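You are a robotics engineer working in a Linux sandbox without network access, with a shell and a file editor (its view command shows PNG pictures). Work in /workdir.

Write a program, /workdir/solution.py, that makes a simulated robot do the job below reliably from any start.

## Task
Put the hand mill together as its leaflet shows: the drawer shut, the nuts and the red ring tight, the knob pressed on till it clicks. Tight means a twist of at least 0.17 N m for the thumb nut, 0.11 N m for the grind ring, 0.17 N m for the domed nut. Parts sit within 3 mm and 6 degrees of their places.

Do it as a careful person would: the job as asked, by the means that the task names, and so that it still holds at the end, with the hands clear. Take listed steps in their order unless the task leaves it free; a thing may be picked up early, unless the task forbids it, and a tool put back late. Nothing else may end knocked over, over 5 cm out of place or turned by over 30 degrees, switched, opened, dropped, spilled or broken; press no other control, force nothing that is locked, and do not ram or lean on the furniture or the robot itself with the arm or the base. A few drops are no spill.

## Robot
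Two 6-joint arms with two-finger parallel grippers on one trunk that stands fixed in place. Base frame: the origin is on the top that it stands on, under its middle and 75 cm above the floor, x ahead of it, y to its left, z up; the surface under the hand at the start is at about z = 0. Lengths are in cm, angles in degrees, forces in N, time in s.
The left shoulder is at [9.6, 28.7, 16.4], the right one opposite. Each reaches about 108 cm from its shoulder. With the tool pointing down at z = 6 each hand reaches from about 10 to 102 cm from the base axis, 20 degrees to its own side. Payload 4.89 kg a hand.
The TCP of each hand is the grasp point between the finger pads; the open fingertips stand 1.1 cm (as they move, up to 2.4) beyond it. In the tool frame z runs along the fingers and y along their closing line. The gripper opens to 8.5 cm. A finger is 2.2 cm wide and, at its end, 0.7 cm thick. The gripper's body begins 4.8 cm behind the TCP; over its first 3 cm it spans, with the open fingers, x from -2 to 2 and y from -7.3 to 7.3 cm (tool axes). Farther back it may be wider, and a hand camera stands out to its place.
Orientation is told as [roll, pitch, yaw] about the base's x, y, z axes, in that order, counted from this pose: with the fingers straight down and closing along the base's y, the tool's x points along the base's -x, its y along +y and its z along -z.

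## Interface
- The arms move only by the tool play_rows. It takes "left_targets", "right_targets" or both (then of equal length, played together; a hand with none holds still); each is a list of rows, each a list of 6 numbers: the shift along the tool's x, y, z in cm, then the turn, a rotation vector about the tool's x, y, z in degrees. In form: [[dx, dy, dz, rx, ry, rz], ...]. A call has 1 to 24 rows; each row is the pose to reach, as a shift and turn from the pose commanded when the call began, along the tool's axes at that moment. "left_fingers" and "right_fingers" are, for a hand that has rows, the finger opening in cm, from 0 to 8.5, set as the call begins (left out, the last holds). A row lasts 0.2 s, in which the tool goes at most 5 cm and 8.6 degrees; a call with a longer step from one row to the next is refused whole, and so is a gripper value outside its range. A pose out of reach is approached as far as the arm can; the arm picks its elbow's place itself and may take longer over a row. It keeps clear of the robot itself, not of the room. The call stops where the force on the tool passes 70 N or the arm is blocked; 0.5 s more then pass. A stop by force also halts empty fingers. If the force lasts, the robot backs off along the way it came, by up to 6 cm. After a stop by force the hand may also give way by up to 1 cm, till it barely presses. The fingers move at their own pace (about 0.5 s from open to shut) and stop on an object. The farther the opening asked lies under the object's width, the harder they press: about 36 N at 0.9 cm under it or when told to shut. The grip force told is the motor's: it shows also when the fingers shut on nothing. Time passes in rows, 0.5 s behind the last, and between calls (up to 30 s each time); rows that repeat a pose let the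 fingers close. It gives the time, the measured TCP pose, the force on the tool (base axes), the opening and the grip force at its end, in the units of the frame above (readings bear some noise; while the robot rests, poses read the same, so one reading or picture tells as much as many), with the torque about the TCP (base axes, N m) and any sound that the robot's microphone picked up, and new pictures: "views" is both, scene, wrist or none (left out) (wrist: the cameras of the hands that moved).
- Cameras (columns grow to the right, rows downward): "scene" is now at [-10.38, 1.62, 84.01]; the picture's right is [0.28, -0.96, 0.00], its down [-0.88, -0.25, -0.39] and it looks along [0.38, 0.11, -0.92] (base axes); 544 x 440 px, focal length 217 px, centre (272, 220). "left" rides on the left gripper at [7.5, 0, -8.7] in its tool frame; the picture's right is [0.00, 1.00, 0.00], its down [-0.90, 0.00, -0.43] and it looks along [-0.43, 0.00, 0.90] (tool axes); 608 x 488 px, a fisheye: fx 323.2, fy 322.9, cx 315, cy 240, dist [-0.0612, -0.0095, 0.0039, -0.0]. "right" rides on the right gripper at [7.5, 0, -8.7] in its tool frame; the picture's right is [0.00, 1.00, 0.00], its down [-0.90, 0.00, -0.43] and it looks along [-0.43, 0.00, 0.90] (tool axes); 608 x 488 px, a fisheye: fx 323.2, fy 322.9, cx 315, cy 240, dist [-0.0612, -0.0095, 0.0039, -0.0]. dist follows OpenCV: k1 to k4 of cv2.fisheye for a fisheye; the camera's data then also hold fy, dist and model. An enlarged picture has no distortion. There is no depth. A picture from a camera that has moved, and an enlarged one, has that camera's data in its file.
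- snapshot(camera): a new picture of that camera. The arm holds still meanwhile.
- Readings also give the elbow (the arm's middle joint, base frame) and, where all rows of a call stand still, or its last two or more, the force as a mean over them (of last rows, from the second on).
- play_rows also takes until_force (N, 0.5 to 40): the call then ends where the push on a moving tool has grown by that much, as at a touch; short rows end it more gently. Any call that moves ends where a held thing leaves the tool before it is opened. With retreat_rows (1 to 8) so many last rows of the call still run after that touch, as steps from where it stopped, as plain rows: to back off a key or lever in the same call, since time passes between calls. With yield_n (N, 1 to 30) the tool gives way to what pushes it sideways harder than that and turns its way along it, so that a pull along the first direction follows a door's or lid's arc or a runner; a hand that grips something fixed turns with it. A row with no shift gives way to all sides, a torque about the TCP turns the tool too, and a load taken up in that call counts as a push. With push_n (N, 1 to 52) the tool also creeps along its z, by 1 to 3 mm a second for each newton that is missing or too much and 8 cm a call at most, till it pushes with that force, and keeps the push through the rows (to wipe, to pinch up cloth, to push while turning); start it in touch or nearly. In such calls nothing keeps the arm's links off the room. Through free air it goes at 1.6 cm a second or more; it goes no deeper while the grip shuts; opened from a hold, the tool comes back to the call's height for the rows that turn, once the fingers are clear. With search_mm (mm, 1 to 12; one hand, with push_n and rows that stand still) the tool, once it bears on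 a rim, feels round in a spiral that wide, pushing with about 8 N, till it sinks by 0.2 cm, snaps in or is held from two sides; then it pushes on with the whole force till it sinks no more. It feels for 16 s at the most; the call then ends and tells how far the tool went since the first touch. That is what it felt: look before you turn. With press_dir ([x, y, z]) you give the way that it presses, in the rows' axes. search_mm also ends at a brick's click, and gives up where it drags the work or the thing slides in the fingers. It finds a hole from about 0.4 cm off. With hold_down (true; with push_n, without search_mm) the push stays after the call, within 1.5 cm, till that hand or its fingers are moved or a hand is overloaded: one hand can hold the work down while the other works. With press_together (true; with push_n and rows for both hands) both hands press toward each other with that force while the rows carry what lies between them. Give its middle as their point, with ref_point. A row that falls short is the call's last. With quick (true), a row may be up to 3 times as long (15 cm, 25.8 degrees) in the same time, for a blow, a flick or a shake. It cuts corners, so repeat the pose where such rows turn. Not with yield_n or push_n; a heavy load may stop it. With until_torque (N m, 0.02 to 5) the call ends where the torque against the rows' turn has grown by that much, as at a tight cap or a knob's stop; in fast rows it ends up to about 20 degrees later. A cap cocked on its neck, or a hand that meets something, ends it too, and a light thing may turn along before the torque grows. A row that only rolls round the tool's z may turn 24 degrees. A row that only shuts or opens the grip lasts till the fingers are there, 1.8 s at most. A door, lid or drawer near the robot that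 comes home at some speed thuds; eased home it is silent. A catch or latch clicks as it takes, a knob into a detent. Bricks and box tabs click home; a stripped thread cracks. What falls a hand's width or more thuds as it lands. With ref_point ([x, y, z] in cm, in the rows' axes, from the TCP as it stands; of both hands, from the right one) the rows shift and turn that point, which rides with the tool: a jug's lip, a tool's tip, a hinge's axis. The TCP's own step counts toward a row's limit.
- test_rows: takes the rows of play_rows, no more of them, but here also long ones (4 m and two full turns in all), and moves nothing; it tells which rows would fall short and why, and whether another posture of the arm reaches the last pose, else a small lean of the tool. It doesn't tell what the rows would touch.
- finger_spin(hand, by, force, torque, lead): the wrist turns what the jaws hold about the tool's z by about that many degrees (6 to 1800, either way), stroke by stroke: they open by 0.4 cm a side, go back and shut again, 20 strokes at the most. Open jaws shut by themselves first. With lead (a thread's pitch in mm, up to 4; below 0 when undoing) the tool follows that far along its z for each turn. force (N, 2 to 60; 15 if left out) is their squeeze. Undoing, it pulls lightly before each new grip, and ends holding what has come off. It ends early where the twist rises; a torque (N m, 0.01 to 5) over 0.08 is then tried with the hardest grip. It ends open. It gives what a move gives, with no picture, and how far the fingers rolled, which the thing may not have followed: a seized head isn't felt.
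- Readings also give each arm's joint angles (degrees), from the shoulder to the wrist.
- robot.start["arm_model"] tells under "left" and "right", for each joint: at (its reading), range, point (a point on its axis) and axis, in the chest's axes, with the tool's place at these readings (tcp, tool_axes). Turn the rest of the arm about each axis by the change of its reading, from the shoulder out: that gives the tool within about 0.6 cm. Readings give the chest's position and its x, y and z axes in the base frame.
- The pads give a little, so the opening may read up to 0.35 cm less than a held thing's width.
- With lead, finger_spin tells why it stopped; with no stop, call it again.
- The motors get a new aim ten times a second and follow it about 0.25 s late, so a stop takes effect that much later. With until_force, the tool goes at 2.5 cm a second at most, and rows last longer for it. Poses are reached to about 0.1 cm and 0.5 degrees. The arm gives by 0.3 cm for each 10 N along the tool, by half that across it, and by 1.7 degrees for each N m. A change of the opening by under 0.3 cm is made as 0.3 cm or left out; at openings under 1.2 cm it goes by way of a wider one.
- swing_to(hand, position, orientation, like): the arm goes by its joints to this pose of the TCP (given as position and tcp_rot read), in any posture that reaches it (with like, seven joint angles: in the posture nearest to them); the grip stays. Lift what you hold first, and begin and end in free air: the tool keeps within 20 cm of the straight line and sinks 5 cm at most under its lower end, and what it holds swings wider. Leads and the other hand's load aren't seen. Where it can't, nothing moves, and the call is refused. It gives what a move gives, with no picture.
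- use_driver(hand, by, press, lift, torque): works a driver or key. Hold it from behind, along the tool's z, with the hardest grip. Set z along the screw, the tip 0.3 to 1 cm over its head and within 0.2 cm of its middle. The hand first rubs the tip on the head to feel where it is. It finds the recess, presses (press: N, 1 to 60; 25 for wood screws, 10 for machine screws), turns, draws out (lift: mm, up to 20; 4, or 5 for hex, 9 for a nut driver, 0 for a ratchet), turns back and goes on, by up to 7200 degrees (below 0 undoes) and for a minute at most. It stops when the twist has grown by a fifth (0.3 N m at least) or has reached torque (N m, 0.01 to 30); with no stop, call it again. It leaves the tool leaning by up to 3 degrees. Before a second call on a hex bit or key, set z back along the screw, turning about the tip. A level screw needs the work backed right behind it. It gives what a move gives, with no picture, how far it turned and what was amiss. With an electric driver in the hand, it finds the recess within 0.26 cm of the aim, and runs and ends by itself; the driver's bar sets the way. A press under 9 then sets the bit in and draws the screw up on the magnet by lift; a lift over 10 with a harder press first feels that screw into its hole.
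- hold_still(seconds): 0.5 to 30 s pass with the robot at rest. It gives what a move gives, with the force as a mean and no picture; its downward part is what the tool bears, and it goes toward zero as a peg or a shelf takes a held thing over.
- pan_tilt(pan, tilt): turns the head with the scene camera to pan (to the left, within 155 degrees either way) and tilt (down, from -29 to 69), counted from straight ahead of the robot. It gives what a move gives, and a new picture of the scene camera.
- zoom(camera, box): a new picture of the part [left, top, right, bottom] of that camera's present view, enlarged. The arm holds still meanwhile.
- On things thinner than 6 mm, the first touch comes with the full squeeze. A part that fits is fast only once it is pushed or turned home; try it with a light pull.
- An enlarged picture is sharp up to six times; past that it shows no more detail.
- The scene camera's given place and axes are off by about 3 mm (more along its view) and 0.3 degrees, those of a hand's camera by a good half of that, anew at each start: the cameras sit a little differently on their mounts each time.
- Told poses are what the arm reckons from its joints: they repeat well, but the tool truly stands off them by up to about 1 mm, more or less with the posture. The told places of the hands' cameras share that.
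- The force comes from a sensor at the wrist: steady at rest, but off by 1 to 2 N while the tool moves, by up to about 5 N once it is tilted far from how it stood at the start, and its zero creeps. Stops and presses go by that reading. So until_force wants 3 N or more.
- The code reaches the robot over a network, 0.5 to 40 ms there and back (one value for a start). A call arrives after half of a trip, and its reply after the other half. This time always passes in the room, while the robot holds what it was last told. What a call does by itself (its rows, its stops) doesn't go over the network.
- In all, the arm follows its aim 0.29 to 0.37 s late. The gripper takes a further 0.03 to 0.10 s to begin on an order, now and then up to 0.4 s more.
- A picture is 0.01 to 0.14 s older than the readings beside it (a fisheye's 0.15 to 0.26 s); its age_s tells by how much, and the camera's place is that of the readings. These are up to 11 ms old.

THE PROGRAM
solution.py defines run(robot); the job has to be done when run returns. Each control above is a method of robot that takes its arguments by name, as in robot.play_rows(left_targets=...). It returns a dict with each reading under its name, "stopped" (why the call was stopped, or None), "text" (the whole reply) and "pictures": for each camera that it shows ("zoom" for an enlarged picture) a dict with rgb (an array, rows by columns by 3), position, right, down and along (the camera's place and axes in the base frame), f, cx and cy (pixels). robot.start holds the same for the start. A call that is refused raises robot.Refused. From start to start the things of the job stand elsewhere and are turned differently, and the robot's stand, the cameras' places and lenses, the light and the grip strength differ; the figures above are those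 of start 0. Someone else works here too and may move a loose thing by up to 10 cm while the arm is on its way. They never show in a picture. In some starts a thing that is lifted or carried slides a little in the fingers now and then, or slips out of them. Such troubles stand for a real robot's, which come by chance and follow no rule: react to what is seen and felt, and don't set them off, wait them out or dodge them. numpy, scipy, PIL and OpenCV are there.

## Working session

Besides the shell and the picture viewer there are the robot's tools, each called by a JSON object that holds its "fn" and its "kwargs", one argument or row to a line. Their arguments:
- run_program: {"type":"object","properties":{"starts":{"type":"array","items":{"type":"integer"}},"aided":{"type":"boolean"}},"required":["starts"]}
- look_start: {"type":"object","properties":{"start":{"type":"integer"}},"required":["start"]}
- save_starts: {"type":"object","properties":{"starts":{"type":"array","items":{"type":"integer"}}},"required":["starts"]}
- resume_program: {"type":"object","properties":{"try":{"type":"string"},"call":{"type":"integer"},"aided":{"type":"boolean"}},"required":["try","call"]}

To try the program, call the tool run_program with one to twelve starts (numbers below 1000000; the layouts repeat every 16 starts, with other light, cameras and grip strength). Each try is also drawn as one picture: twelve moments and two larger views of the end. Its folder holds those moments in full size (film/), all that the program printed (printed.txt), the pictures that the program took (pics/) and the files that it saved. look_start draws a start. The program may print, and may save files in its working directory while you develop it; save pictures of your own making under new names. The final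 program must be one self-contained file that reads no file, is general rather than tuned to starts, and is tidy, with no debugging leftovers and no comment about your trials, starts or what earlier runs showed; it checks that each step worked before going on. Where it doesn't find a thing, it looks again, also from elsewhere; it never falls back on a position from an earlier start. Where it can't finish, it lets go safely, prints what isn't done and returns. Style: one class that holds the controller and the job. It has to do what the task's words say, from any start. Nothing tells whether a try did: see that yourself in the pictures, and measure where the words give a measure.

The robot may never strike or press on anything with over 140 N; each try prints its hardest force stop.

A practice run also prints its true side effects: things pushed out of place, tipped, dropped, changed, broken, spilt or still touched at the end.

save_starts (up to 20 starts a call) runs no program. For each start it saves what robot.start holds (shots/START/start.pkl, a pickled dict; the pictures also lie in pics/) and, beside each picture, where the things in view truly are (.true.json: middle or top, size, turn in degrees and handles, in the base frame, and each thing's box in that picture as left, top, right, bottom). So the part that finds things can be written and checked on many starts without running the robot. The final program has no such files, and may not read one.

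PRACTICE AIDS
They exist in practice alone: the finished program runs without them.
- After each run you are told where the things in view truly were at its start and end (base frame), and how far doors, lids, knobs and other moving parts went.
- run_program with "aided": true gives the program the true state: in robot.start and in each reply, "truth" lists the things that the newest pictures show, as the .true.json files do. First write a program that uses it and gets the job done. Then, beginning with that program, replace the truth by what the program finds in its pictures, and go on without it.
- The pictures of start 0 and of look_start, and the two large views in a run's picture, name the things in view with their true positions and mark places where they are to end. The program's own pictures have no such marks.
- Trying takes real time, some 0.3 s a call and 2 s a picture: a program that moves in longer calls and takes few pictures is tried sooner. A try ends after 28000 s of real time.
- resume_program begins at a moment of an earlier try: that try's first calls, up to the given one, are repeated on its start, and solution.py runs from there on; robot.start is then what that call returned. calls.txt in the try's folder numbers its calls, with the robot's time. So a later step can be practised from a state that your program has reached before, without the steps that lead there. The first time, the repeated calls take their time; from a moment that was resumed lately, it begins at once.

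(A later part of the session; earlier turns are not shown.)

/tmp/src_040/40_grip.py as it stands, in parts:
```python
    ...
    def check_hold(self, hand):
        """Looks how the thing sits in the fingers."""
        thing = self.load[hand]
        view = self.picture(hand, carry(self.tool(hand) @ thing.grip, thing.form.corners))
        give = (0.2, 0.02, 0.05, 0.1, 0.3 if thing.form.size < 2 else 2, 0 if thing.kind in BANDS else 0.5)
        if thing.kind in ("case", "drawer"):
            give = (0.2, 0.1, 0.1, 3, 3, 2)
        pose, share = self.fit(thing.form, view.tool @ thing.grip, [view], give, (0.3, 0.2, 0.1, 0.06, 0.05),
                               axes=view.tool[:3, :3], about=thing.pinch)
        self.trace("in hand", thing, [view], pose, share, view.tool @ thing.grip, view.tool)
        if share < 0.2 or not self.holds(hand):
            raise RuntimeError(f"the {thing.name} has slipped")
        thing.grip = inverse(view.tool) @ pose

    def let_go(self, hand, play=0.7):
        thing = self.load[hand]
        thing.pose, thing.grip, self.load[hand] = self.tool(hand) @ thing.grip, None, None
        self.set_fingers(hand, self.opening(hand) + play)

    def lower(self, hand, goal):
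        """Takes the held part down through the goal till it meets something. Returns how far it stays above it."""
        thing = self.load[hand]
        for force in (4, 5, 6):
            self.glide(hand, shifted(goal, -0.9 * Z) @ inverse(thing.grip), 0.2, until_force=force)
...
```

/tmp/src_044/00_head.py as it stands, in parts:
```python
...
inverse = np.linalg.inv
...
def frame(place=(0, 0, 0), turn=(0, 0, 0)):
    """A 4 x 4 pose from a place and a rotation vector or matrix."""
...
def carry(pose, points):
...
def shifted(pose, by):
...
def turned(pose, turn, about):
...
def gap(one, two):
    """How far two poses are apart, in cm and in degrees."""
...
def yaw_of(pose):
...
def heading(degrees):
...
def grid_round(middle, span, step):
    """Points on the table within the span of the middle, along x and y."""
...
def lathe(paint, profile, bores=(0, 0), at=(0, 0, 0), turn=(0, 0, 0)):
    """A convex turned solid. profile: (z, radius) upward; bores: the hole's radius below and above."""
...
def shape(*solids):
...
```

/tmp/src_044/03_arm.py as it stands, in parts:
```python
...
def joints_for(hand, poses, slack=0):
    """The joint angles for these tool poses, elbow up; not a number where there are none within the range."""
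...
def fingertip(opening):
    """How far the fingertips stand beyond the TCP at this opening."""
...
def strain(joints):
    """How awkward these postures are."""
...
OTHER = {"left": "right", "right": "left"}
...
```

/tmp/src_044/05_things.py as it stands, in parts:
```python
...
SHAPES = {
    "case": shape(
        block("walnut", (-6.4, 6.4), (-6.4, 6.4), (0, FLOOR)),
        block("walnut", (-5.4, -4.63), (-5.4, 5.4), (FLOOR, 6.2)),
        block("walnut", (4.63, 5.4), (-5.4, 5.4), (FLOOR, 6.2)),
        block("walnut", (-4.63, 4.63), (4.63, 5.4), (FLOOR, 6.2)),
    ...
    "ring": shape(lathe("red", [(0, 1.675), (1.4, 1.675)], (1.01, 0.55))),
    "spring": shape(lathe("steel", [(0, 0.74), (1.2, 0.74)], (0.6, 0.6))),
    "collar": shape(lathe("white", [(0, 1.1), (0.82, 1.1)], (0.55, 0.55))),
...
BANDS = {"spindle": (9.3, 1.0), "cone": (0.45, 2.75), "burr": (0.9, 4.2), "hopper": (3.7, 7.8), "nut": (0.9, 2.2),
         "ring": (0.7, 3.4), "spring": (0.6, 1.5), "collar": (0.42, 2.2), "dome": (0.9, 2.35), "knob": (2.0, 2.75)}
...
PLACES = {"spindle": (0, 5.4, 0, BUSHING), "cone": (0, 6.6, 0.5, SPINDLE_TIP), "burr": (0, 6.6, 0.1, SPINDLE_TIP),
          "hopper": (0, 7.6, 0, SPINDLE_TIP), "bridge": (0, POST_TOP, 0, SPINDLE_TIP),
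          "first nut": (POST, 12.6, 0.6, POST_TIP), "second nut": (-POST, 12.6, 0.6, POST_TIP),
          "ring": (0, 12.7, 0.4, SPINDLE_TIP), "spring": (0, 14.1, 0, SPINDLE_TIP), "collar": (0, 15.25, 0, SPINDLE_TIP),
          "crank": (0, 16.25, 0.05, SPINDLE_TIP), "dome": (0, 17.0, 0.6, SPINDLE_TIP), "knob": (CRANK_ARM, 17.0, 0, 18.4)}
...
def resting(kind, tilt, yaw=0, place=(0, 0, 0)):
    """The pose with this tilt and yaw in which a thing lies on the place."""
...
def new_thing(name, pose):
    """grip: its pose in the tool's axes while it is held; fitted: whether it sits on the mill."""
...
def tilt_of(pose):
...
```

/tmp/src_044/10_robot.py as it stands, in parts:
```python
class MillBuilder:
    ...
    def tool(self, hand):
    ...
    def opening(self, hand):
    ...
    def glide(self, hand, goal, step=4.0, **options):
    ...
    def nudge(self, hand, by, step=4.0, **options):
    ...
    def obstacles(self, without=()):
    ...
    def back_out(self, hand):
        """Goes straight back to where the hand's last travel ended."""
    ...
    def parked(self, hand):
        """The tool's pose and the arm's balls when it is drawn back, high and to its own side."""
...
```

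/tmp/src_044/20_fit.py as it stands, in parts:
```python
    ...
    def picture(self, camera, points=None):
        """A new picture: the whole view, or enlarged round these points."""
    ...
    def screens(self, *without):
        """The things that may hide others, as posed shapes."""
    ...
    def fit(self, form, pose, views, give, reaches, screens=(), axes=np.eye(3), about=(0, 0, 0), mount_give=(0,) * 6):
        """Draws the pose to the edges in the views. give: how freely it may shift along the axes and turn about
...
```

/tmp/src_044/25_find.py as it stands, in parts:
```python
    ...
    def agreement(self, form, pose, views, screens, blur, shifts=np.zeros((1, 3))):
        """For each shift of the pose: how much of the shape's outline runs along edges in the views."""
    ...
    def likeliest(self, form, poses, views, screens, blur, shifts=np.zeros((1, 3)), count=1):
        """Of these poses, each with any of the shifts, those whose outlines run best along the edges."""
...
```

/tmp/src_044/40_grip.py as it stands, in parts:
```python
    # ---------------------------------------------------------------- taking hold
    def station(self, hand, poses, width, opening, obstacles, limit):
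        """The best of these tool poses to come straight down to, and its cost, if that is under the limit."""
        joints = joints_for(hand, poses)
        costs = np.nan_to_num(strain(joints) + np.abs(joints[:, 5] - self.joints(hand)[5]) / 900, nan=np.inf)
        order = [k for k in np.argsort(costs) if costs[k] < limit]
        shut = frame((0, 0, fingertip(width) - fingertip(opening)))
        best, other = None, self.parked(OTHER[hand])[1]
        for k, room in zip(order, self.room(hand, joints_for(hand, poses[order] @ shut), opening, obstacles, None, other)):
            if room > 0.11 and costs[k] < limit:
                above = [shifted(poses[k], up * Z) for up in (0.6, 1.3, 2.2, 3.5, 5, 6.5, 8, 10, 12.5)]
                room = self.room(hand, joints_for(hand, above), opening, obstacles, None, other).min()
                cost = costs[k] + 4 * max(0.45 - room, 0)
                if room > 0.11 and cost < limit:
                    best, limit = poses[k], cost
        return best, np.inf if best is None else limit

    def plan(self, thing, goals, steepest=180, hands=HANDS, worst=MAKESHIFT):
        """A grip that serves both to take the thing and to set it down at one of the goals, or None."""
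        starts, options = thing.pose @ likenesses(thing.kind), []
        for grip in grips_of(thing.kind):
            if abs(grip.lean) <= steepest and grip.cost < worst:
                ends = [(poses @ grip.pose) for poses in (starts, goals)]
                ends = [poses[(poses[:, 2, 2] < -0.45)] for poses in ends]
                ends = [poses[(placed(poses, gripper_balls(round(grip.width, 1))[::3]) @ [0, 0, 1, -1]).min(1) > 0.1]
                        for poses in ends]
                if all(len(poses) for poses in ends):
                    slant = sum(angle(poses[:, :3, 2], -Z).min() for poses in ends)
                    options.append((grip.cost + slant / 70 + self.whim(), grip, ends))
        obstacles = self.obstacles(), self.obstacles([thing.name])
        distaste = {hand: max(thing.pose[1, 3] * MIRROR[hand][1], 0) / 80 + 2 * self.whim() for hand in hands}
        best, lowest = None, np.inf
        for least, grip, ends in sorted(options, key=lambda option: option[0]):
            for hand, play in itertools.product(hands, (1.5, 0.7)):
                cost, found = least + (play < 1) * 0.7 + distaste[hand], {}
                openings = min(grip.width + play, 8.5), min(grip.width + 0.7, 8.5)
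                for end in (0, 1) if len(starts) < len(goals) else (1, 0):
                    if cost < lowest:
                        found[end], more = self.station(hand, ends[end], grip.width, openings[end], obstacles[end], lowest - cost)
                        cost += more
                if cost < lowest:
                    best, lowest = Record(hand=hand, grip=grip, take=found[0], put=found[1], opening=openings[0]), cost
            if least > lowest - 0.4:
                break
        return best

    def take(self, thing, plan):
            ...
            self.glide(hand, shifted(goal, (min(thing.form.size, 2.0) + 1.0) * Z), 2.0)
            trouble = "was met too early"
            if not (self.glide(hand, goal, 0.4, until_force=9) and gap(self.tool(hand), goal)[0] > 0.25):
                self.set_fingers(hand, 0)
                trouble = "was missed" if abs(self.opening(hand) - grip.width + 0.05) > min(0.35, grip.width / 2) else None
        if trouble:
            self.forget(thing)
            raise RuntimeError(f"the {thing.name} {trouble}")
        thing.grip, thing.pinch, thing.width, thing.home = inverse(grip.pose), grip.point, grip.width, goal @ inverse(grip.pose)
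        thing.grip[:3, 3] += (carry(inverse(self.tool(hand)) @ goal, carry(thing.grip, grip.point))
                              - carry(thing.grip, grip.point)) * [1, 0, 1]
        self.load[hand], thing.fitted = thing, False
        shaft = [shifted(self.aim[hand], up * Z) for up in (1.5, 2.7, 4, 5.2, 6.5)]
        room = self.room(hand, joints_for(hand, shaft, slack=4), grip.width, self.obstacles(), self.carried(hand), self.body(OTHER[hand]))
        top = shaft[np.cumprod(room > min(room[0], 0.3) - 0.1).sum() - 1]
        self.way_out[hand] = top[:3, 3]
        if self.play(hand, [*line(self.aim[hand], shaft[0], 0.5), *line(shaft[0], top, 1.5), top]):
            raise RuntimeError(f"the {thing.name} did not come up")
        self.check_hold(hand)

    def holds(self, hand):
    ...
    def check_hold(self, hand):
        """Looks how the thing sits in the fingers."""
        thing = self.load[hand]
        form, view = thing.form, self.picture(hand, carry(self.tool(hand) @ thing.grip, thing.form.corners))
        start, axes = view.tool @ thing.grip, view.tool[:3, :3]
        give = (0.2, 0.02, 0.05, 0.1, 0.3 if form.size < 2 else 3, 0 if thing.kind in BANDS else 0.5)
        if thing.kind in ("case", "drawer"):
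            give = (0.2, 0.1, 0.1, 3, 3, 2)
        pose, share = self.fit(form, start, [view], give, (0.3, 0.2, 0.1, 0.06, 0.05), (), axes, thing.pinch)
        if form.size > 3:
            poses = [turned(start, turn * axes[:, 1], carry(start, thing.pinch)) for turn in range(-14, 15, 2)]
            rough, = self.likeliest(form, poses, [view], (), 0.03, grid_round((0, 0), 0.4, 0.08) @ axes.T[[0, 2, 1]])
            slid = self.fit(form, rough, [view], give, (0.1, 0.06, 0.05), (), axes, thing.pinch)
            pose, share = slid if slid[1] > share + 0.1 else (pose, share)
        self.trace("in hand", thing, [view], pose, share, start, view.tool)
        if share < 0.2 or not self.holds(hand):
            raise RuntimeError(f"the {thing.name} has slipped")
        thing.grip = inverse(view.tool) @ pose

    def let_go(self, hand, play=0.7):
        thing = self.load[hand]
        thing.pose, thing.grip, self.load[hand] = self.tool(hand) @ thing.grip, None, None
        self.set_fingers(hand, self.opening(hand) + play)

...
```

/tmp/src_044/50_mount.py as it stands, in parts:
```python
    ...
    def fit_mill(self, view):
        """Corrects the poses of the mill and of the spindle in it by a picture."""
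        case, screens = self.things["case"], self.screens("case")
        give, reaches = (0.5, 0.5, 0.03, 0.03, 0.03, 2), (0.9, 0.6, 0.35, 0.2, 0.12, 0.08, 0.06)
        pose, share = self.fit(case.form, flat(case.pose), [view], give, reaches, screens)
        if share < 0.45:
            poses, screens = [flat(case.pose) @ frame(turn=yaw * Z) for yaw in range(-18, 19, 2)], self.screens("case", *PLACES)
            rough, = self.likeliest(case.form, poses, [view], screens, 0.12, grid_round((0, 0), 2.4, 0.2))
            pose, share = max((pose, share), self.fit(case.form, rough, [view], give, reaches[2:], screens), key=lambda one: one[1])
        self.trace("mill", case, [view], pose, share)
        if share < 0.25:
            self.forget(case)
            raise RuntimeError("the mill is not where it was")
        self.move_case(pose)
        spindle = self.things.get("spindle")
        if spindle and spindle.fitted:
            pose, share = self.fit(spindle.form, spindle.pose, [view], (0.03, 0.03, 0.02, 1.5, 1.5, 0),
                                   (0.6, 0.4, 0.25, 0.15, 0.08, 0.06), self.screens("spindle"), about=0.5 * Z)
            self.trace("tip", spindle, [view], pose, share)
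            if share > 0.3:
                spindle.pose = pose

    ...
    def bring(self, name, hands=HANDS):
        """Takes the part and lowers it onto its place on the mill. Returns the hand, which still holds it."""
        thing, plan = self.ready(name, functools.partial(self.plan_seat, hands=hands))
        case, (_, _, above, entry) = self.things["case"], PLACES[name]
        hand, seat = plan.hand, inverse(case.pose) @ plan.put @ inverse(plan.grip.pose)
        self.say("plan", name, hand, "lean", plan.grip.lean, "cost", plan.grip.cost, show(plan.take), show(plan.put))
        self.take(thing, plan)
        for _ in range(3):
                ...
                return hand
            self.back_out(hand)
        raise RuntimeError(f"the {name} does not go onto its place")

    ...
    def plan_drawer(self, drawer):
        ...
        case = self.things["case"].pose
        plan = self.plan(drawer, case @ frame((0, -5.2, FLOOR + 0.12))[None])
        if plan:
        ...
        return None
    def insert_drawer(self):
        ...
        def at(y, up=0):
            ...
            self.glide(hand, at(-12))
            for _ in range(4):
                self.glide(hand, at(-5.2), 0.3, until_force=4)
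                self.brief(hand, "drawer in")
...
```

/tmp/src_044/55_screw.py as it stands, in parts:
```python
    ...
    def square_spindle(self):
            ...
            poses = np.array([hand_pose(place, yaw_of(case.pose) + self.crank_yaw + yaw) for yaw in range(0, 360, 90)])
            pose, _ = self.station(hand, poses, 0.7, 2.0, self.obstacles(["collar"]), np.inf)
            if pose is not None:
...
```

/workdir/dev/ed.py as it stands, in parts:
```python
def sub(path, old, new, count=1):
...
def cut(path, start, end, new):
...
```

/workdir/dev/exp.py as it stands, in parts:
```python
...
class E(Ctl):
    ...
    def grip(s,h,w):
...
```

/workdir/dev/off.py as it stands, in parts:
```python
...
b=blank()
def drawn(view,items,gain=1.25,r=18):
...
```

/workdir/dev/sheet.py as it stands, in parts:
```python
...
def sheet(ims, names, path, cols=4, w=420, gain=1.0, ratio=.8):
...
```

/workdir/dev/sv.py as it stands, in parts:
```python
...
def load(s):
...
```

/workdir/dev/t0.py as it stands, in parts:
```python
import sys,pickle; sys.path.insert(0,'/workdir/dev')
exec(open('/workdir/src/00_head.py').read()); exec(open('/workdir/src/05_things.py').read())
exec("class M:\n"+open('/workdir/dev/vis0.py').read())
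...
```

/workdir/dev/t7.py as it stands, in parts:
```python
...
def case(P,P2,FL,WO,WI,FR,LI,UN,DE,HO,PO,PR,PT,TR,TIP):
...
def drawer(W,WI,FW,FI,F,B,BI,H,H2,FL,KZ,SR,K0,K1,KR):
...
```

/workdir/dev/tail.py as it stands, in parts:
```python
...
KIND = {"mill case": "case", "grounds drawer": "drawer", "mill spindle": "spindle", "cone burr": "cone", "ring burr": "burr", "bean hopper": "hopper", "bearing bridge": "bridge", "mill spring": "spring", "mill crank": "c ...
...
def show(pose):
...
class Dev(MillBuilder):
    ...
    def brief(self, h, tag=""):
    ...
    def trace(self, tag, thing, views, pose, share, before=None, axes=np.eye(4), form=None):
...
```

View /workdir/pics/a.png

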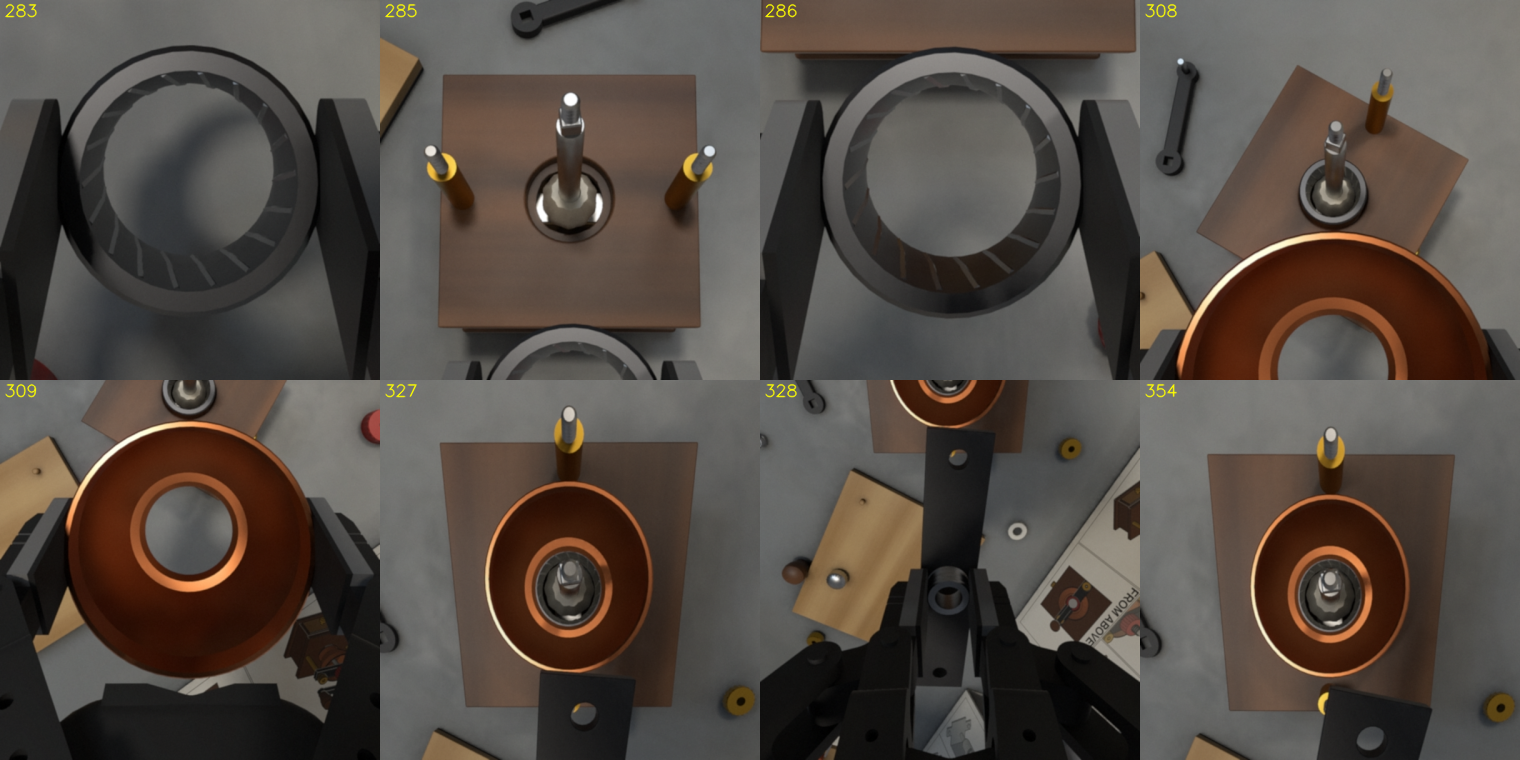

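```bash
cd /workdir && cat dev/ed.py; cat dev/rec.py; cat dev/two.sh; sed -n 125,134p src/00_head.py; sed -n 210,247p src/00_head.py
```

```text
def sub(path, old, new, count=1):
    path='/workdir/'+path; s=open(path).read(); assert s.count(old)>=1,(path,old); open(path,'w').write(s.replace(old,new,count))
def cut(path, start, end, new):
    path='/workdir/'+path; s=open(path).read(); a=s.index(start); b=s.index(end,a) if end else len(s); open(path,'w').write(s[:a]+new+s[b:])
"""dev/two.sh dev/rec.py [kinds] : recognition over all saved close views"""
exec(open('/workdir/dev/sv.py').read())
def cases():
    rng=np.random.default_rng(1)
    for s in CLOSE:
        d=load_close(s); T=true_things(d)
        for n,V in d['close'].items():
            n={'nut1':'first nut','nut2':'second nut'}.get(n,n)
            if n not in('spindle','case'): yield f"L{s}",n,V,shifted(turned(T[n].pose,rng.normal(0,2)*Z,T[n].centre),rng.normal(0,.4,3)*[1,1,0]),{**leaflets(d),**T},T[n].centre,T[n].tilt
    for f in sorted(glob.glob('/workdir/runs/0*/dbg/*judge*.pkl')):
        if int(f.split('/')[3][:3])<FROM: continue
        d=pickle.load(open(f,'rb'))
        if not d.get('truth') or d['name'] not in CLARITY: continue
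        k=kind_of(d['name']); g=mid(k,d['guess'])
        T=sorted([t for t in d['truth'] if KIND.get(t['name'])==k],key=lambda t:np.linalg.norm(t['centre']-g))
        ok=T and np.linalg.norm((T[0]['centre']-g)[:2])<2.2
        yield f.split('/')[3][:3]+'.'+f.split('/')[3][9:]+'.'+f.split('/')[5][:3],d['name'],d['views'],d['guess'],{n:new_thing(n,p) for n,p in d['things'].items() if kind_of(n) in SHAPES},np.array(T[0]['centre']) if ok else None,T[0]['tilt'] if ok else None
BLUR=float(os.environ.get('BLUR',.04)); TOP=int(os.environ.get('TOP',3)); REACH=eval(os.environ.get('REACH','(0.15, 0.1, 0.1, 0.07, 0.06)'))
FROM=int(os.environ.get('FROM',0)); b.say=lambda *a:None
if __name__=='__main__':
  rows={}; t0=time.time(); count=0
  for i,(tag,n,V,g,things,c,tilt) in enumerate(x for x in cases() if not sys.argv[2:] or kind_of(x[1]) in sys.argv[2:]):
    if i%2!=int(sys.argv[1]) or c is None and i%6>1: continue
    b.things=things; k=kind_of(n); f=b.recognise(n,V,g); count+=1; t=tilt_of(f.pose)
    if c is None: rows.setdefault(k+' junk',[]).append(f"{f.score:.2f}/{f.colour:.2f}"); continue
    if k in REVERSIBLE: tilt=min(tilt,180-tilt)
    bad=abs(t-tilt)>6 or np.linalg.norm((mid(k,f.pose)-c)[:2])>.35
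    if bad or f.score<.7 or f.lead<.12 or f.colour<.12: print('BAD' if bad else 'weak',tag,n,f"tilt {t:.0f}/{tilt} score {f.score:.2f} lead {f.lead:.2f} col {f.colour:.2f}",mid(k,f.pose)-c)
    rows.setdefault(k,[]).append((f.score,f.lead))
  for k,r in rows.items(): print(k,*(r if 'junk' in k else [len(r),'score',np.percentile(np.array(r)[:,0],[0,50]),'lead',np.percentile(np.array(r)[:,1],[0,50])]))
  print(f"{(time.time()-t0)/count:.1f}s each")
#!/bin/bash
export OMP_NUM_THREADS=1 OPENBLAS_NUM_THREADS=1; cd /workdir; f=$1; shift; python $f 0 "$@" > /tmp/o0 2>&1 & python $f 1 "$@" > /tmp/o1 2>&1; wait; cat /tmp/o0 /tmp/o1
    return cv2.remap(image, pixels[..., 0], pixels[..., 1], cv2.INTER_LINEAR, borderMode=cv2.BORDER_REPLICATE)


def grid_round(middle, span, step):
    """Points on the table within the span of the middle, along x and y."""
    xs, ys = (m + np.arange(-(s // step), s // step + 1) * step for m, s in zip(middle, np.broadcast_to(span, 2)))
    return np.stack(np.meshgrid(xs, ys, [0]), -1).reshape(-1, 3)


def ramp(value, low, high):


def shape(*solids):
    corners = np.vstack([s.corners for s in solids])
    middle = (corners.min(0) + corners.max(0)) / 2
    return Record(solids=solids, corners=corners, middle=middle, size=np.linalg.norm(corners - middle, axis=1).max(),
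                  planes=np.vstack([s.planes for s in solids]), edges=np.vstack([s.edges for s in solids]),
                  firsts=np.cumsum([0] + [len(s.planes) for s in solids[:-1]]),
                  skin=np.vstack([s.skin for s in solids]), cloud=np.vstack([s.cloud for s in solids]),
                  paints=np.concatenate([[s.paint] * len(s.skin) for s in solids]))


def thinned(points, count):
    """So many of the points, spread evenly, and how far the others lie from them at most."""
    picks, gaps = [], np.full(len(points), np.inf)
    while len(picks) < count:
        picks.append(points[gaps.argmax()])
        gaps = np.minimum(gaps, np.linalg.norm(points - picks[-1], axis=1))
    return np.array(picks), gaps.max()


def distance(form, pose, points):
    """How far the points are outside the shape, at least; below 0 inside it."""
    local = (points - pose[:3, 3]) @ pose[:3, :3]
    return np.maximum.reduceat(local @ form.planes[:, :3].T + form.planes[:, 3], form.firsts, axis=-1).min(-1)


def hidden(form, pose, points, eye, margin=-0.015):
    """Which of the points the shape, grown by the margin, hides from the eye."""
    normals, offsets = form.planes[:, :3] @ pose[:3, :3].T, form.planes[:, 3] - margin
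    near = (points - pose[:3, 3]) @ normals.T + offsets
    far = (eye - pose[:3, 3]) @ normals.T + offsets
    crossing = near / (near - far + 1e-12)
    enter = np.where(near > 0, np.where(far < 0, crossing, 2), 0)
    leave = np.where((near <= 0) & (far > 0), crossing, 1)
    return (np.maximum.reduceat(enter, form.firsts, axis=1) < np.minimum.reduceat(leave, form.firsts, axis=1)).any(1)
```

```bash
cd /workdir && python - <<'E'
import sys; sys.path.insert(0,'/workdir/dev')
from ed import *
# in-hand check
cut('src/40_grip.py','        form, view = thing.form, self.picture(','    def let_go(','''        view = self.picture(hand, carry(self.tool(hand) @ thing.grip, thing.form.corners))
        pose, share = self.fit_load(thing, view)
        self.trace("in hand", thing, [view], pose, share, view.tool @ thing.grip, view.tool)
        if share < 0.2 or self.opening(hand) < thing.width - 0.3:
            raise RuntimeError(f"the {thing.name} has slipped")
        thing.grip = inverse(view.tool) @ pose

    def fit_load(self, thing, view):
        """The pose of a held thing, which may have slid or swung between the pads, and the share of its edges seen."""
        form, start, axes, large = thing.form, view.tool @ thing.grip, view.tool[:3, :3], thing.form.size > 3
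        give = (0.2, 0.02, 0.05, 0.1, 3 if large else 0.3, 0 if thing.kind in BANDS else 0.5)
        if thing.kind in ("case", "drawer"):
            give = (0.2, 0.1, 0.1, 3, 3, 2)
        pose, share = self.fit(form, start, [view], give, (0.3, 0.2, 0.1, 0.06, 0.05), (), axes, thing.pinch)
        poses = [turned(start, turn * axes[:, 1], carry(start, thing.pinch)) for turn in range(-14, 15, 2) if large or not turn]
        rough, = self.likeliest(form, poses, [view], (), 0.03, grid_round((0, 0), (0.6, 0.4 * large), 0.08) @ axes.T[[0, 2, 1]])
        slid = self.fit(form, rough, [view], give, (0.1, 0.06, 0.05), (), axes, thing.pinch)
        return slid if slid[1] > share + 0.1 else (pose, share)

''')
sub('src/40_grip.py','''        thing.grip, thing.pinch, thing.width, thing.home = inverse(grip.pose), grip.point, grip.width, goal @ inverse(grip.pose)
''','''        thing.grip, thing.pinch, thing.width = inverse(grip.pose), grip.point, self.opening(hand)
        thing.home = goal @ thing.grip
''')
sub('src/40_grip.py','''for up in (1.5, 2.7, 4, 5.2, 6.5)]''','''for up in (1.5, 2.7, 4, 5.2, 6.5)[:2 if thing.name == "case" else None]]''')
E
cat > dev/hold.py <<'E'
"""in-hand fit on saved views"""
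exec(open('/workdir/dev/off.py').read())
R={}
for i,f in enumerate(sorted(glob.glob('/workdir/runs/04*/dbg/*in_hand*.pkl'))):
    if i%2!=int(sys.argv[1]): continue
    d=pickle.load(open(f,'rb')); v=d['views'][0]; v.held={}; th=new_thing(d['name'],d['before']); k=th.kind
    T=[t for t in d['truth'] or [] if KIND.get(t['name'])==k]
    if not T: continue
    c=carry(d['before'],th.form.middle); t=min(T,key=lambda t:np.linalg.norm(t['centre']-c))
    if np.linalg.norm(t['centre']-c)>1: continue
    th.pinch=carry(inverse(d['before'])@v.tool,(0,0,1.9)); th.grip=inverse(v.tool)@d['before']; row=[]
    for p,s in ((d['pose'],0),b.fit_load(th,v)): row.append((t['centre']-carry(p,th.form.middle),tilt_of(p),s))
    R.setdefault(k,[]).append([np.r_[np.linalg.norm(r[0][:2]),abs(r[0][2])] for r in row])
    if np.abs(row[0][0]-row[1][0]).max()>.08 or abs(row[0][1]-row[1][1])>1.5 or np.abs(row[1][0]).max()>.27: print(f[14:25],f[30:33],k,'true tilt',t['tilt'],*[f"{e} t{a:.1f} s{s:.2f} |" for e,a,s in row])
print({k:np.sqrt(np.mean(np.square(r),0)).round(2).tolist() for k,r in R.items()})
E
dev/two.sh dev/hold.py | cut -c1-700 | head -50
```

```text
040_start65 187 spring true tilt 0 [ 0.1  -0.01  0.01] t0.2 s0.00 | [0.19 0.1  0.01] t0.2 s0.70 |
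040_start66 240 spring true tilt 0 [-0.15  0.05 -0.01] t0.3 s0.00 | [-0.01  0.26 -0.01] t0.3 s0.59 |
040_start66 276 crank true tilt 8 [ 0.01 -0.04  0.3 ] t2.7 s0.00 | [ 0.   -0.06  0.11] t8.3 s0.77 |
040_start70 183 spring true tilt 0 [ 0.21 -0.1   0.01] t0.1 s0.00 | [ 0.12  0.11 -0.01] t0.1 s0.67 |
040_start74 192 spring true tilt 0 [-0.02  0.07  0.03] t0.2 s0.00 | [0.07 0.15 0.03] t0.2 s0.71 |
040_start76 189 spring true tilt 0 [-0.07 -0.   -0.1 ] t0.2 s0.00 | [-0.02  0.11 -0.09] t0.2 s0.69 |
040_start77 295 spring true tilt 1 [ 0.   -0.    0.03] t0.2 s0.00 | [0.07 0.14 0.02] t0.2 s0.69 |
044_start82 177 spring true tilt 1 [-0.07  0.06  0.06] t0.3 s0.00 | [0.03 0.18 0.06] t0.3 s0.63 |
044_start84 190 spring true tilt 1 [0.05 0.01 0.06] t0.2 s0.00 | [ 0.16 -0.09  0.06] t0.2 s0.71 |
044_start87 185 spring true tilt 0 [-0.15  0.16 -0.03] t0.3 s0.00 | [-0.11 -0.03 -0.03] t0.3 s0.67 |
044_start89 196 spring true tilt 0 [-0.05 -0.05 -0.04] t0.0 s0.00 | [ 0.11  0.08 -0.05] t0.0 s0.61 |
044_start90 199 spring true tilt 0 [ 0.01 -0.03 -0.02] t0.3 s0.00 | [ 0.1   0.04 -0.03] t0.3 s0.69 |
044_start91 099 case true tilt 7 [-0.06 -0.13  0.34] t3.1 s0.00 | [-0.16 -0.19  0.52] t2.2 s0.29 |
044_start91 215 spring true tilt 0 [-0.04  0.08 -0.02] t0.3 s0.00 | [ 0.01 -0.09 -0.02] t0.3 s0.65 |
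044_start92 079 spring true tilt 0 [-0.04 -0.06  0.01] t0.0 s0.00 | [0.05 0.1  0.  ] t0.0 s0.66 |
044_start92 188 spring true tilt 0 [-0.05 -0.02  0.03] t0.2 s0.00 | [0.01 0.08 0.02] t0.2 s0.67 |
044_start94 200 spring true tilt 0 [-0.01  0.13 -0.01] t0.2 s0.00 | [ 0.1   0.01 -0.01] t0.2 s0.63 |
044_start95 213 dome true tilt 2 [-0.46 -0.05  0.1 ] t0.4 s0.00 | [0.01 0.03 0.09] t0.4 s0.68 |
{'drawer': [[0.11, 0.08], [0.11, 0.08]], 'spindle': [[0.11, 0.05], [0.11, 0.05]], 'cone': [[0.07, 0.06], [0.07, 0.06]], 'burr': [[0.09, 0.08], [0.09, 0.08]], 'hopper': [[0.08, 0.04], [0.08, 0.04]], 'bridge': [[0.09, 0.06], [0.09, 0.06]], 'nut': [[0.09, 0.06], [0.09, 0.06]], 'ring': [[0.1, 0.04], [0.1, 0.04]], 'spring': [[0.13, 0.04], [0.15, 0.04]], 'collar': [[0.09, 0.06], [0.09, 0.06]], 'crank': [[0.09, 0.1], [0.09, 0.08]], 'dome': [[0.13, 0.05], [0.09, 0.05]], 'knob': [[0.11, 0.05], [0.11, 0.05]], 'case': [[0.1, 0.16], [0.13, 0.23]]}
040_start66 234 spring true tilt 0 [-0.06 -0.03 -0.01] t0.1 s0.00 | [ 0.12  0.15 -0.01] t0.1 s0.63 |
040_start66 270 crank true tilt 7 [ 0.06 -0.12  0.16] t1.9 s0.00 | [ 0.09 -0.08  0.08] t7.7 s0.74 |
040_start70 177 spring true tilt 0 [ 0.22  0.02 -0.01] t0.1 s0.00 | [ 0.04  0.2  -0.01] t0.1 s0.70 |
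040_start74 186 spring true tilt 0 [-0.07  0.06  0.01] t0.3 s0.00 | [0.06 0.15 0.01] t0.3 s0.68 |
040_start77 301 spring true tilt 0 [ 0.08 -0.01  0.08] t0.2 s0.00 | [0.18 0.1  0.08] t0.2 s0.72 |
044_start82 171 spring true tilt 1 [-0.09  0.01 -0.05] t0.1 s0.00 | [ 0.1   0.2  -0.05] t0.1 s0.65 |
044_start84 184 spring true tilt 0 [ 0.03  0.06 -0.  ] t0.4 s0.00 | [ 0.16  0.   -0.01] t0.4 s0.65 |
044_start87 191 spring true tilt 0 [-0.08 -0.13  0.03] t0.3 s0.00 | [ 0.05 -0.04  0.03] t0.3 s0.65 |
044_start90 193 spring true tilt 1 [-0.09 -0.12 -0.  ] t0.4 s0.00 | [ 0.07 -0.01 -0.01] t0.4 s0.70 |
044_start94 206 spring true tilt 0 [ 0.05  0.15 -0.04] t0.3 s0.00 | [ 0.2   0.12 -0.04] t0.3 s0.73 |
044_start95 171 spring true tilt 1 [-0.04  0.08  0.08] t0.2 s0.00 | [ 0.04 -0.08  0.07] t0.2 s0.68 |
044_start95 205 dome true tilt 4 [-0.11  0.4  -0.02] t0.4 s0.00 | [-0.    0.02  0.  ] t0.4 s0.63 |
044_start95 219 dome true tilt 2 [-0.38 -0.16  0.04] t0.2 s0.00 | [0.01 0.06 0.04] t0.2 s0.61 |
{'drawer': [[0.11, 0.07], [0.11, 0.07]], 'spindle': [[0.1, 0.05], [0.1, 0.05]], 'cone': [[0.09, 0.06], [0.09, 0.06]], 'burr': [[0.08, 0.07], [0.08, 0.06]], 'hopper': [[0.07, 0.05], [0.07, 0.05]], 'bridge': [[0.1, 0.06], [0.1, 0.06]], 'nut': [[0.09, 0.05], [0.09, 0.05]], 'ring': [[0.1, 0.04], [0.1, 0.04]], 'spring': [[0.12, 0.04], [0.15, 0.04]], 'collar': [[0.08, 0.05], [0.08, 0.05]], 'crank': [[0.08, 0.08], [0.07, 0.07]], 'dome': [[0.15, 0.05], [0.1, 0.05]], 'knob': [[0.11, 0.05], [0.11, 0.05]], 'case': [[0.09, 0.04], [0.09, 0.04]]}
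```

```bash
cd /workdir && cat > /tmp/s.py <<'E'
exec(open('/workdir/dev/off.py').read())
ims=[];E=[]
for f in sorted(glob.glob('/workdir/runs/04*/dbg/*in_hand_spring*.pkl')):
    d=pickle.load(open(f,'rb')); v=d['views'][0]; v.held={}; th=new_thing(d['name'],d['before']); k=th.kind
    t=[t for t in d['truth'] if KIND.get(t['name'])==k][0]
    th.pinch=carry(inverse(d['before'])@v.tool,(0,0,1.9)); th.grip=inverse(v.tool)@d['before']
    p,s=b.fit_load(th,v); E.append([(t['centre']-carry(q,th.form.middle))@v.tool[:3,:3] for q in (d['before'],d['pose'],p)])
    if len(ims)<6 and '044' in f and len(E)%4==0: ims+=[drawn(v,[(th.form,d['pose'])],r=30),drawn(v,[(th.form,p)],r=30)]
print(np.mean(E,0),np.std(E,0))
sheet(ims,['old','new']*3,'/workdir/pics/a.png',cols=3,w=440,ratio=1)
E
python /tmp/s.py
```

```text
[[ 0.06  0.02  0.  ]
 [ 0.04  0.02 -0.  ]
 [-0.06  0.02  0.  ]] [[0.08 0.08 0.04]
 [0.08 0.08 0.04]
 [0.11 0.08 0.04]]
```

View /workdir/pics/a.png

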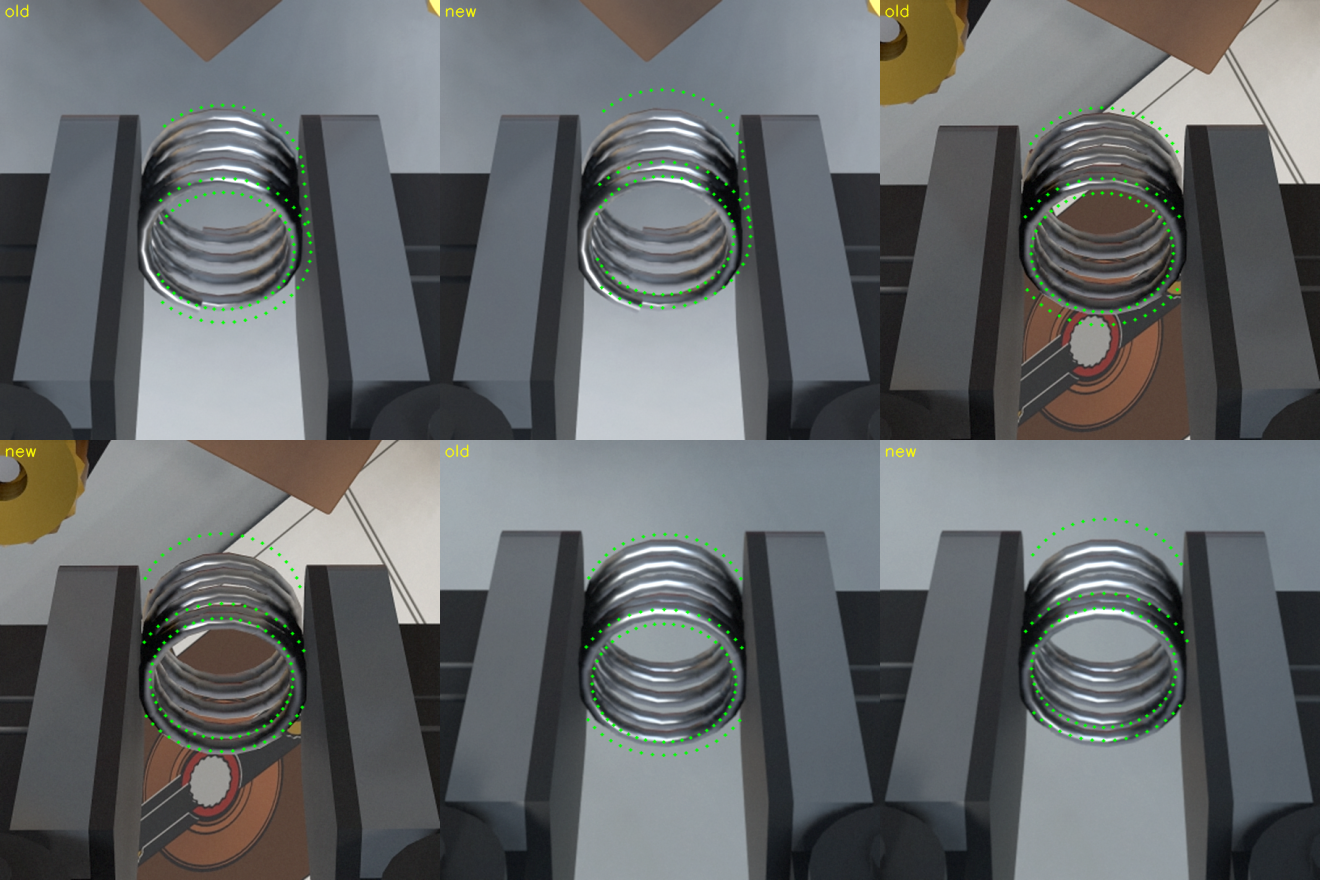

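```bash
cd /workdir && cat > /tmp/s.py <<'E'
exec(open('/workdir/dev/off.py').read())
D=[pickle.load(open(f,'rb')) for f in sorted(glob.glob('/workdir/runs/04*/dbg/*in_hand_spring*.pkl'))]
for prof,bore in (([(0,.74),(1.2,.74)],.6),([(0,.72),(1.05,.72)],.58),([(0,.7),(1.1,.7)],.57),([(0,.7),(1.0,.7)],.57),([(0,.6),(.15,.73),(1.1,.72)],.58),([(0,.55),(.2,.72),(1.1,.71)],.57)):
    SHAPES['spring']=shape(lathe('steel',prof,(min(bore,prof[0][1]-.03),bore))); E=[];S=[]
    for d in D:
        v=d['views'][0]; v.held={}; th=new_thing(d['name'],d['before']); k=th.kind
        t=[t for t in d['truth'] if KIND.get(t['name'])==k][0]
        th.pinch=carry(inverse(d['before'])@v.tool,(0,0,1.9)); th.grip=inverse(v.tool)@d['before']
        p,s=b.fit_load(th,v); E.append((t['centre']-carry(p,.6*Z))@v.tool[:3,:3]); S.append(s)
    print(prof,bore,np.mean(E,0),np.std(E,0),np.percentile(S,[0,25,50]))
E
python /tmp/s.py
```

```text
[(0, 0.74), (1.2, 0.74)] 0.6 [-0.06  0.02  0.  ] [0.11 0.08 0.04] [0.52 0.61 0.64]
[(0, 0.72), (1.05, 0.72)] 0.58 [0.05 0.02 0.  ] [0.07 0.08 0.04] [0.52 0.66 0.72]
[(0, 0.7), (1.1, 0.7)] 0.57 [ 0.04  0.02 -0.  ] [0.07 0.08 0.04] [0.57 0.67 0.71]
[(0, 0.7), (1.0, 0.7)] 0.57 [0.07 0.02 0.  ] [0.07 0.08 0.04] [0.58 0.71 0.75]
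[(0, 0.6), (0.15, 0.73), (1.1, 0.72)] 0.58 [ 0.    0.02 -0.  ] [0.07 0.08 0.04] [0.5  0.7  0.75]
[(0, 0.55), (0.2, 0.72), (1.1, 0.71)] 0.57 [-0.01  0.02  0.  ] [0.07 0.08 0.04] [0.61 0.74 0.77]
```

```bash
cd /workdir && python - <<'E'
import sys; sys.path.insert(0,'/workdir/dev')
from ed import *
sub('src/05_things.py','lathe("steel", [(0, 0.74), (1.2, 0.74)], (0.6, 0.6))','lathe("steel", [(0, 0.71), (1.1, 0.71)], (0.57, 0.57))')
cut('src/40_grip.py','    def station(','    def plan(','''    def station(self, hand, poses, width, opening, obstacles, others, limit):
        """The best of these tool poses to come straight down to, and its cost, if that is under the limit.
        The open hand has to clear the obstacles, and the fingers should not shut on the others."""
        joints = joints_for(hand, poses)
        costs = np.nan_to_num(strain(joints) + np.abs(joints[:, 5] - self.joints(hand)[5]) / 900, nan=np.inf)
        order = [k for k in np.argsort(costs) if costs[k] < limit]
        shut = frame((0, 0, fingertip(width) - fingertip(opening)))
        best, arm = None, self.parked(OTHER[hand])[1]
        for k, room in zip(order, self.room(hand, joints_for(hand, poses[order] @ shut), opening, obstacles, None, arm)):
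            if room > 0.11 and costs[k] < limit:
                above = [shifted(poses[k], up * Z) for up in (0.6, 1.3, 2.2, 3.5, 5, 6.5, 8, 10, 12.5)]
                room = self.room(hand, joints_for(hand, above), opening, obstacles, None, arm).min()
                cost = costs[k] + 4 * max(0.45 - room, 0) + 10 * max(0.1 - self.room(hand, joints[[k]], width, others)[0], 0)
                if room > 0.11 and cost < limit:
                    best, limit = poses[k], cost
        return best, np.inf if best is None else limit

''')
sub('src/40_grip.py','''                        found[end], more = self.station(hand, ends[end], grip.width, openings[end], obstacles[end], lowest - cost)
''','''                        found[end], more = self.station(hand, ends[end], grip.width, openings[end], obstacles[end],
                                                        obstacles[1], lowest - cost)
''')
sub('src/55_screw.py','''            pose, _ = self.station(hand, poses, 0.7, 2.0, self.obstacles(["collar"]), np.inf)''','''            pose, _ = self.station(hand, poses, 0.7, 2.0, self.obstacles(["collar"]), self.obstacles(PLACES), np.inf)''')
cut('src/50_mount.py','''            for _ in range(4):
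                self.glide(hand, at(-5.2)''','''            self.back_out(hand)
        raise RuntimeError("the drawer does not go''','''            if not all(self.glide(hand, at(-5.2), 0.3, until_force=force) for force in (4, 4.5, 5)):
                self.brief(hand, "drawer in")
                self.fit_mill(self.picture(hand, carry(case.pose, case.form.corners)))
                if gap(self.tool(hand), at(-5.2))[0] < 0.8 and self.holds(hand):
                    self.let_go(hand, 1.2)
                    drawer.fitted = True
                    self.nudge(hand, 10 * Z, 2)
                    self.way_out[hand] = None
                    return
''')
s=open('/workdir/src/50_mount.py').read().replace('FLOOR + 0.12','FLOOR + 0.2'); open('/workdir/src/50_mount.py','w').write(s)
sub('src/50_mount.py','''            pose, share = max((pose, share), self.fit(case.form, rough, [view], give, reaches[2:], screens), key=lambda one: one[1])
''','''            moved = self.fit(case.form, rough, [view], give, reaches[2:], screens)
            pose, share = moved if moved[1] > max(share + 0.1, 0.4) else (pose, share)
''')
E
grep -n "station(" src/*.py | cut -c1-120; sed -n 134,186p src/00_head.py
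```

```text
src/40_grip.py:2:    def station(self, hand, poses, width, opening, obstacles, others, limit):
src/40_grip.py:40:                        found[end], more = self.station(hand, ends[end], grip.width, openings[end], ob
src/55_screw.py:136:            pose, _ = self.station(hand, poses, 0.7, 2.0, self.obstacles(["collar"]), self.obstacles
def ramp(value, low, high):
    return np.clip((value - low) / (high - low), 0, 1)


# ------------------------------------------------------------------ solids
def solid(paint, corners, edges, skin, cloud, pose=np.eye(4)):
    """Edge rows: point, step along the edge, normals of both faces, sharp. Skin rows: point, normal, area.
    The cloud covers the surface densely."""
    def posed(rows):
        rows = np.array(rows, float)
        vectors = rows[:, :-1].reshape(len(rows), -1, 3) @ pose[:3, :3].T
        vectors[:, 0] += pose[:3, 3]
        return np.column_stack([vectors.reshape(len(rows), -1), rows[:, -1]])
    corners = carry(pose, corners)
    planes = np.unique(ConvexHull(corners).equations.round(6), axis=0)
    return Record(paint=paint, corners=corners, planes=planes, edges=posed(edges), skin=posed(skin),
                  cloud=carry(pose, cloud))


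def spread(low, high, step):
    count = max(1, int(abs(high - low) / step + 0.7))
    return low + (np.arange(count) + 0.5) / count * (high - low), (high - low) / count


def lathe(paint, profile, bores=(0, 0), at=(0, 0, 0), turn=(0, 0, 0)):
    """A convex turned solid. profile: (z, radius) upward; bores: the hole's radius below and above."""
    count = 48
    out, mid = heading(np.arange(count) * 360 / count), heading((np.arange(count) + 0.5) * 360 / count)
    along = np.cross(Z, out) * 2 * np.pi / count
    slopes = [-Z[[0, 2]]] + [unit([b[0] - a[0], a[1] - b[1]]) for a, b in itertools.pairwise(profile)] + [Z[[0, 2]]]
    edges, skin = [], []

    def rows(*columns):
        return list(np.column_stack([np.broadcast_to(c, (count, np.shape(c)[-1])) for c in columns]))
    for (z, r), (a, b) in zip(profile, itertools.pairwise(slopes)):
        edges += rows(out * r + z * Z, along * r, out * a[0] + a[1] * Z, out * b[0] + b[1] * Z, [a @ b < 0.85])
    for ((z0, r0), (z1, r1)), n in zip(itertools.pairwise(profile), slopes[1:]):
        parts, step = spread(0, 1, 0.2 / np.hypot(z1 - z0, r1 - r0))
        for s in parts:
            r, z = r0 + s * (r1 - r0), z0 + s * (z1 - z0)
            rise = (out * (r1 - r0) + (z1 - z0) * Z) * step
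            edges += rows(out * r + z * Z, rise, mid * n[0] + n[1] * Z, np.roll(mid, 1, 0) * n[0] + n[1] * Z, [0])
            skin += rows(out * r + z * Z, out * n[0] + n[1] * Z, [np.linalg.norm(rise[0]) * r * np.pi / 6])[::4]
    for (z, r), bore, n in zip((profile[0], profile[-1]), bores, (-Z, Z)):
        if bore:
            edges += rows(out * bore + z * Z, along * bore, n, n, [1])
        radii, step = spread(bore, r, 0.35)
        for radius in radii:
            skin += rows(out * radius + z * Z, n, [step * radius * np.pi / 6])[::4]
    corners = np.vstack([out[::3] * r + z * Z for z, r in profile])
    return solid(paint, corners, edges, skin, [row[:3] for row in edges + skin], frame(at, turn))
```

```bash
cd /workdir && python - <<'E'
import sys; sys.path.insert(0,'/workdir/dev')
from ed import *
cut('src/50_mount.py','''            if not all(self.glide(hand, at(-5.2)''','''            self.back_out(hand)
        raise RuntimeError("the drawer does not go''','''            for force in (4, 4.5, 5):
                self.glide(hand, at(-5.2), 0.3, until_force=force)
                self.brief(hand, "drawer in")
                if gap(self.tool(hand), at(-5.2))[0] < 0.4:
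                    self.fit_mill(self.picture(hand, carry(case.pose, case.form.corners)))
                if gap(self.tool(hand), at(-5.2))[0] < 0.4 and self.holds(hand):
                    self.let_go(hand, 1.2)
                    drawer.fitted = True
                    self.nudge(hand, 10 * Z, 2)
                    self.way_out[hand] = None
                    return
''')
E
cat > /tmp/s.py <<'E'
exec(open('/workdir/dev/off.py').read())
print({k:round(f.size,1) for k,f in SHAPES.items()})
for f in sorted(glob.glob('/workdir/runs/044_start88/dbg/*judge_drawer*.pkl'))[:14]:
    d=pickle.load(open(f,'rb')); V=d['views']; g=d['guess']; b.things={n:new_thing(n,p) for n,p in d['things'].items()}
    t=[t for t in d['truth'] if KIND.get(t['name'])=='drawer']
    if not t: continue
    t=t[0]; form=SHAPES['drawer']; sc=b.screens('drawer'); t0=time.time(); R=[]
    if np.linalg.norm(carry(g,form.middle)-t['centre'])>3: continue
    place=carry(g,form.middle)
    for q in range(0,360,90):
        for lean in [0*X,*(20*heading(np.arange(0,360,90)))]:
            p=resting('drawer',lean,yaw_of(g)+q,(*place[:2],0))
            p,s=b.fit(form,p,V,(1,1,1,15,15,10),(1.2,.9,.6,.4,.25,.15,.1,.07),sc,about=form.middle)
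            R.append((b.agreement(form,p,V,sc,0)[0]/1.6,q,lean,p))
    R.sort(key=lambda r:-r[0]); print(f[-20:],len(V),f"{time.time()-t0:.1f}s",show(R[0][3]),t['centre']-carry(R[0][3],form.middle),t['tilt'],np.array([r[0] for r in R[:6]]))
E
python /tmp/s.py
```

```text
{'case': np.float64(11.4), 'drawer': np.float64(7.5), 'spindle': np.float64(6.4), 'cone': np.float64(1.6), 'burr': np.float64(2.3), 'hopper': np.float64(4.4), 'bridge': np.float64(6.5), 'nut': np.float64(1.3), 'ring': np.float64(1.8), 'spring': np.float64(0.9), 'collar': np.float64(1.2), 'crank': np.float64(4.8), 'dome': np.float64(1.3), 'knob': np.float64(1.7), 'board': np.float64(13.7), 'leaflet': np.float64(26.0)}
035_judge_drawer.pkl 2 1.4s [18.76 27.14 -0.01 y147.4 t3.5] [0.14 0.03 0.02] 0 [0.87 0.64 0.54 0.5  0.43 0.4 ]
087_judge_drawer.pkl 2 1.8s [35.93 27.19 1.38 y30.2 t17.6] [ 0.   -0.02 -0.08] 17 [1.05 0.7  0.6  0.49 0.48 0.31]
094_judge_drawer.pkl 2 1.8s [36.03 27.73 1.45 y120.3 t18.2] [-0.36 -1.76 -0.42] 17 [0.6  0.51 0.49 0.35 0.35 0.31]
101_judge_drawer.pkl 2 1.6s [35.97 27.21 1.30 y30.3 t17.4] [-0.03 -0.05 -0.01] 17 [1.11 0.6  0.52 0.45 0.41 0.4 ]
114_judge_drawer.pkl 2 1.6s [35.95 27.21 1.38 y-149.7 t17.5] [ 0.9  -1.6  -0.09] 17 [0.78 0.65 0.62 0.61 0.57 0.46]
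127_judge_drawer.pkl 2 1.6s [35.94 27.18 1.36 y30.2 t17.4] [-0.01 -0.02 -0.06] 17 [1.06 0.96 0.82 0.8  0.45 0.45]
```

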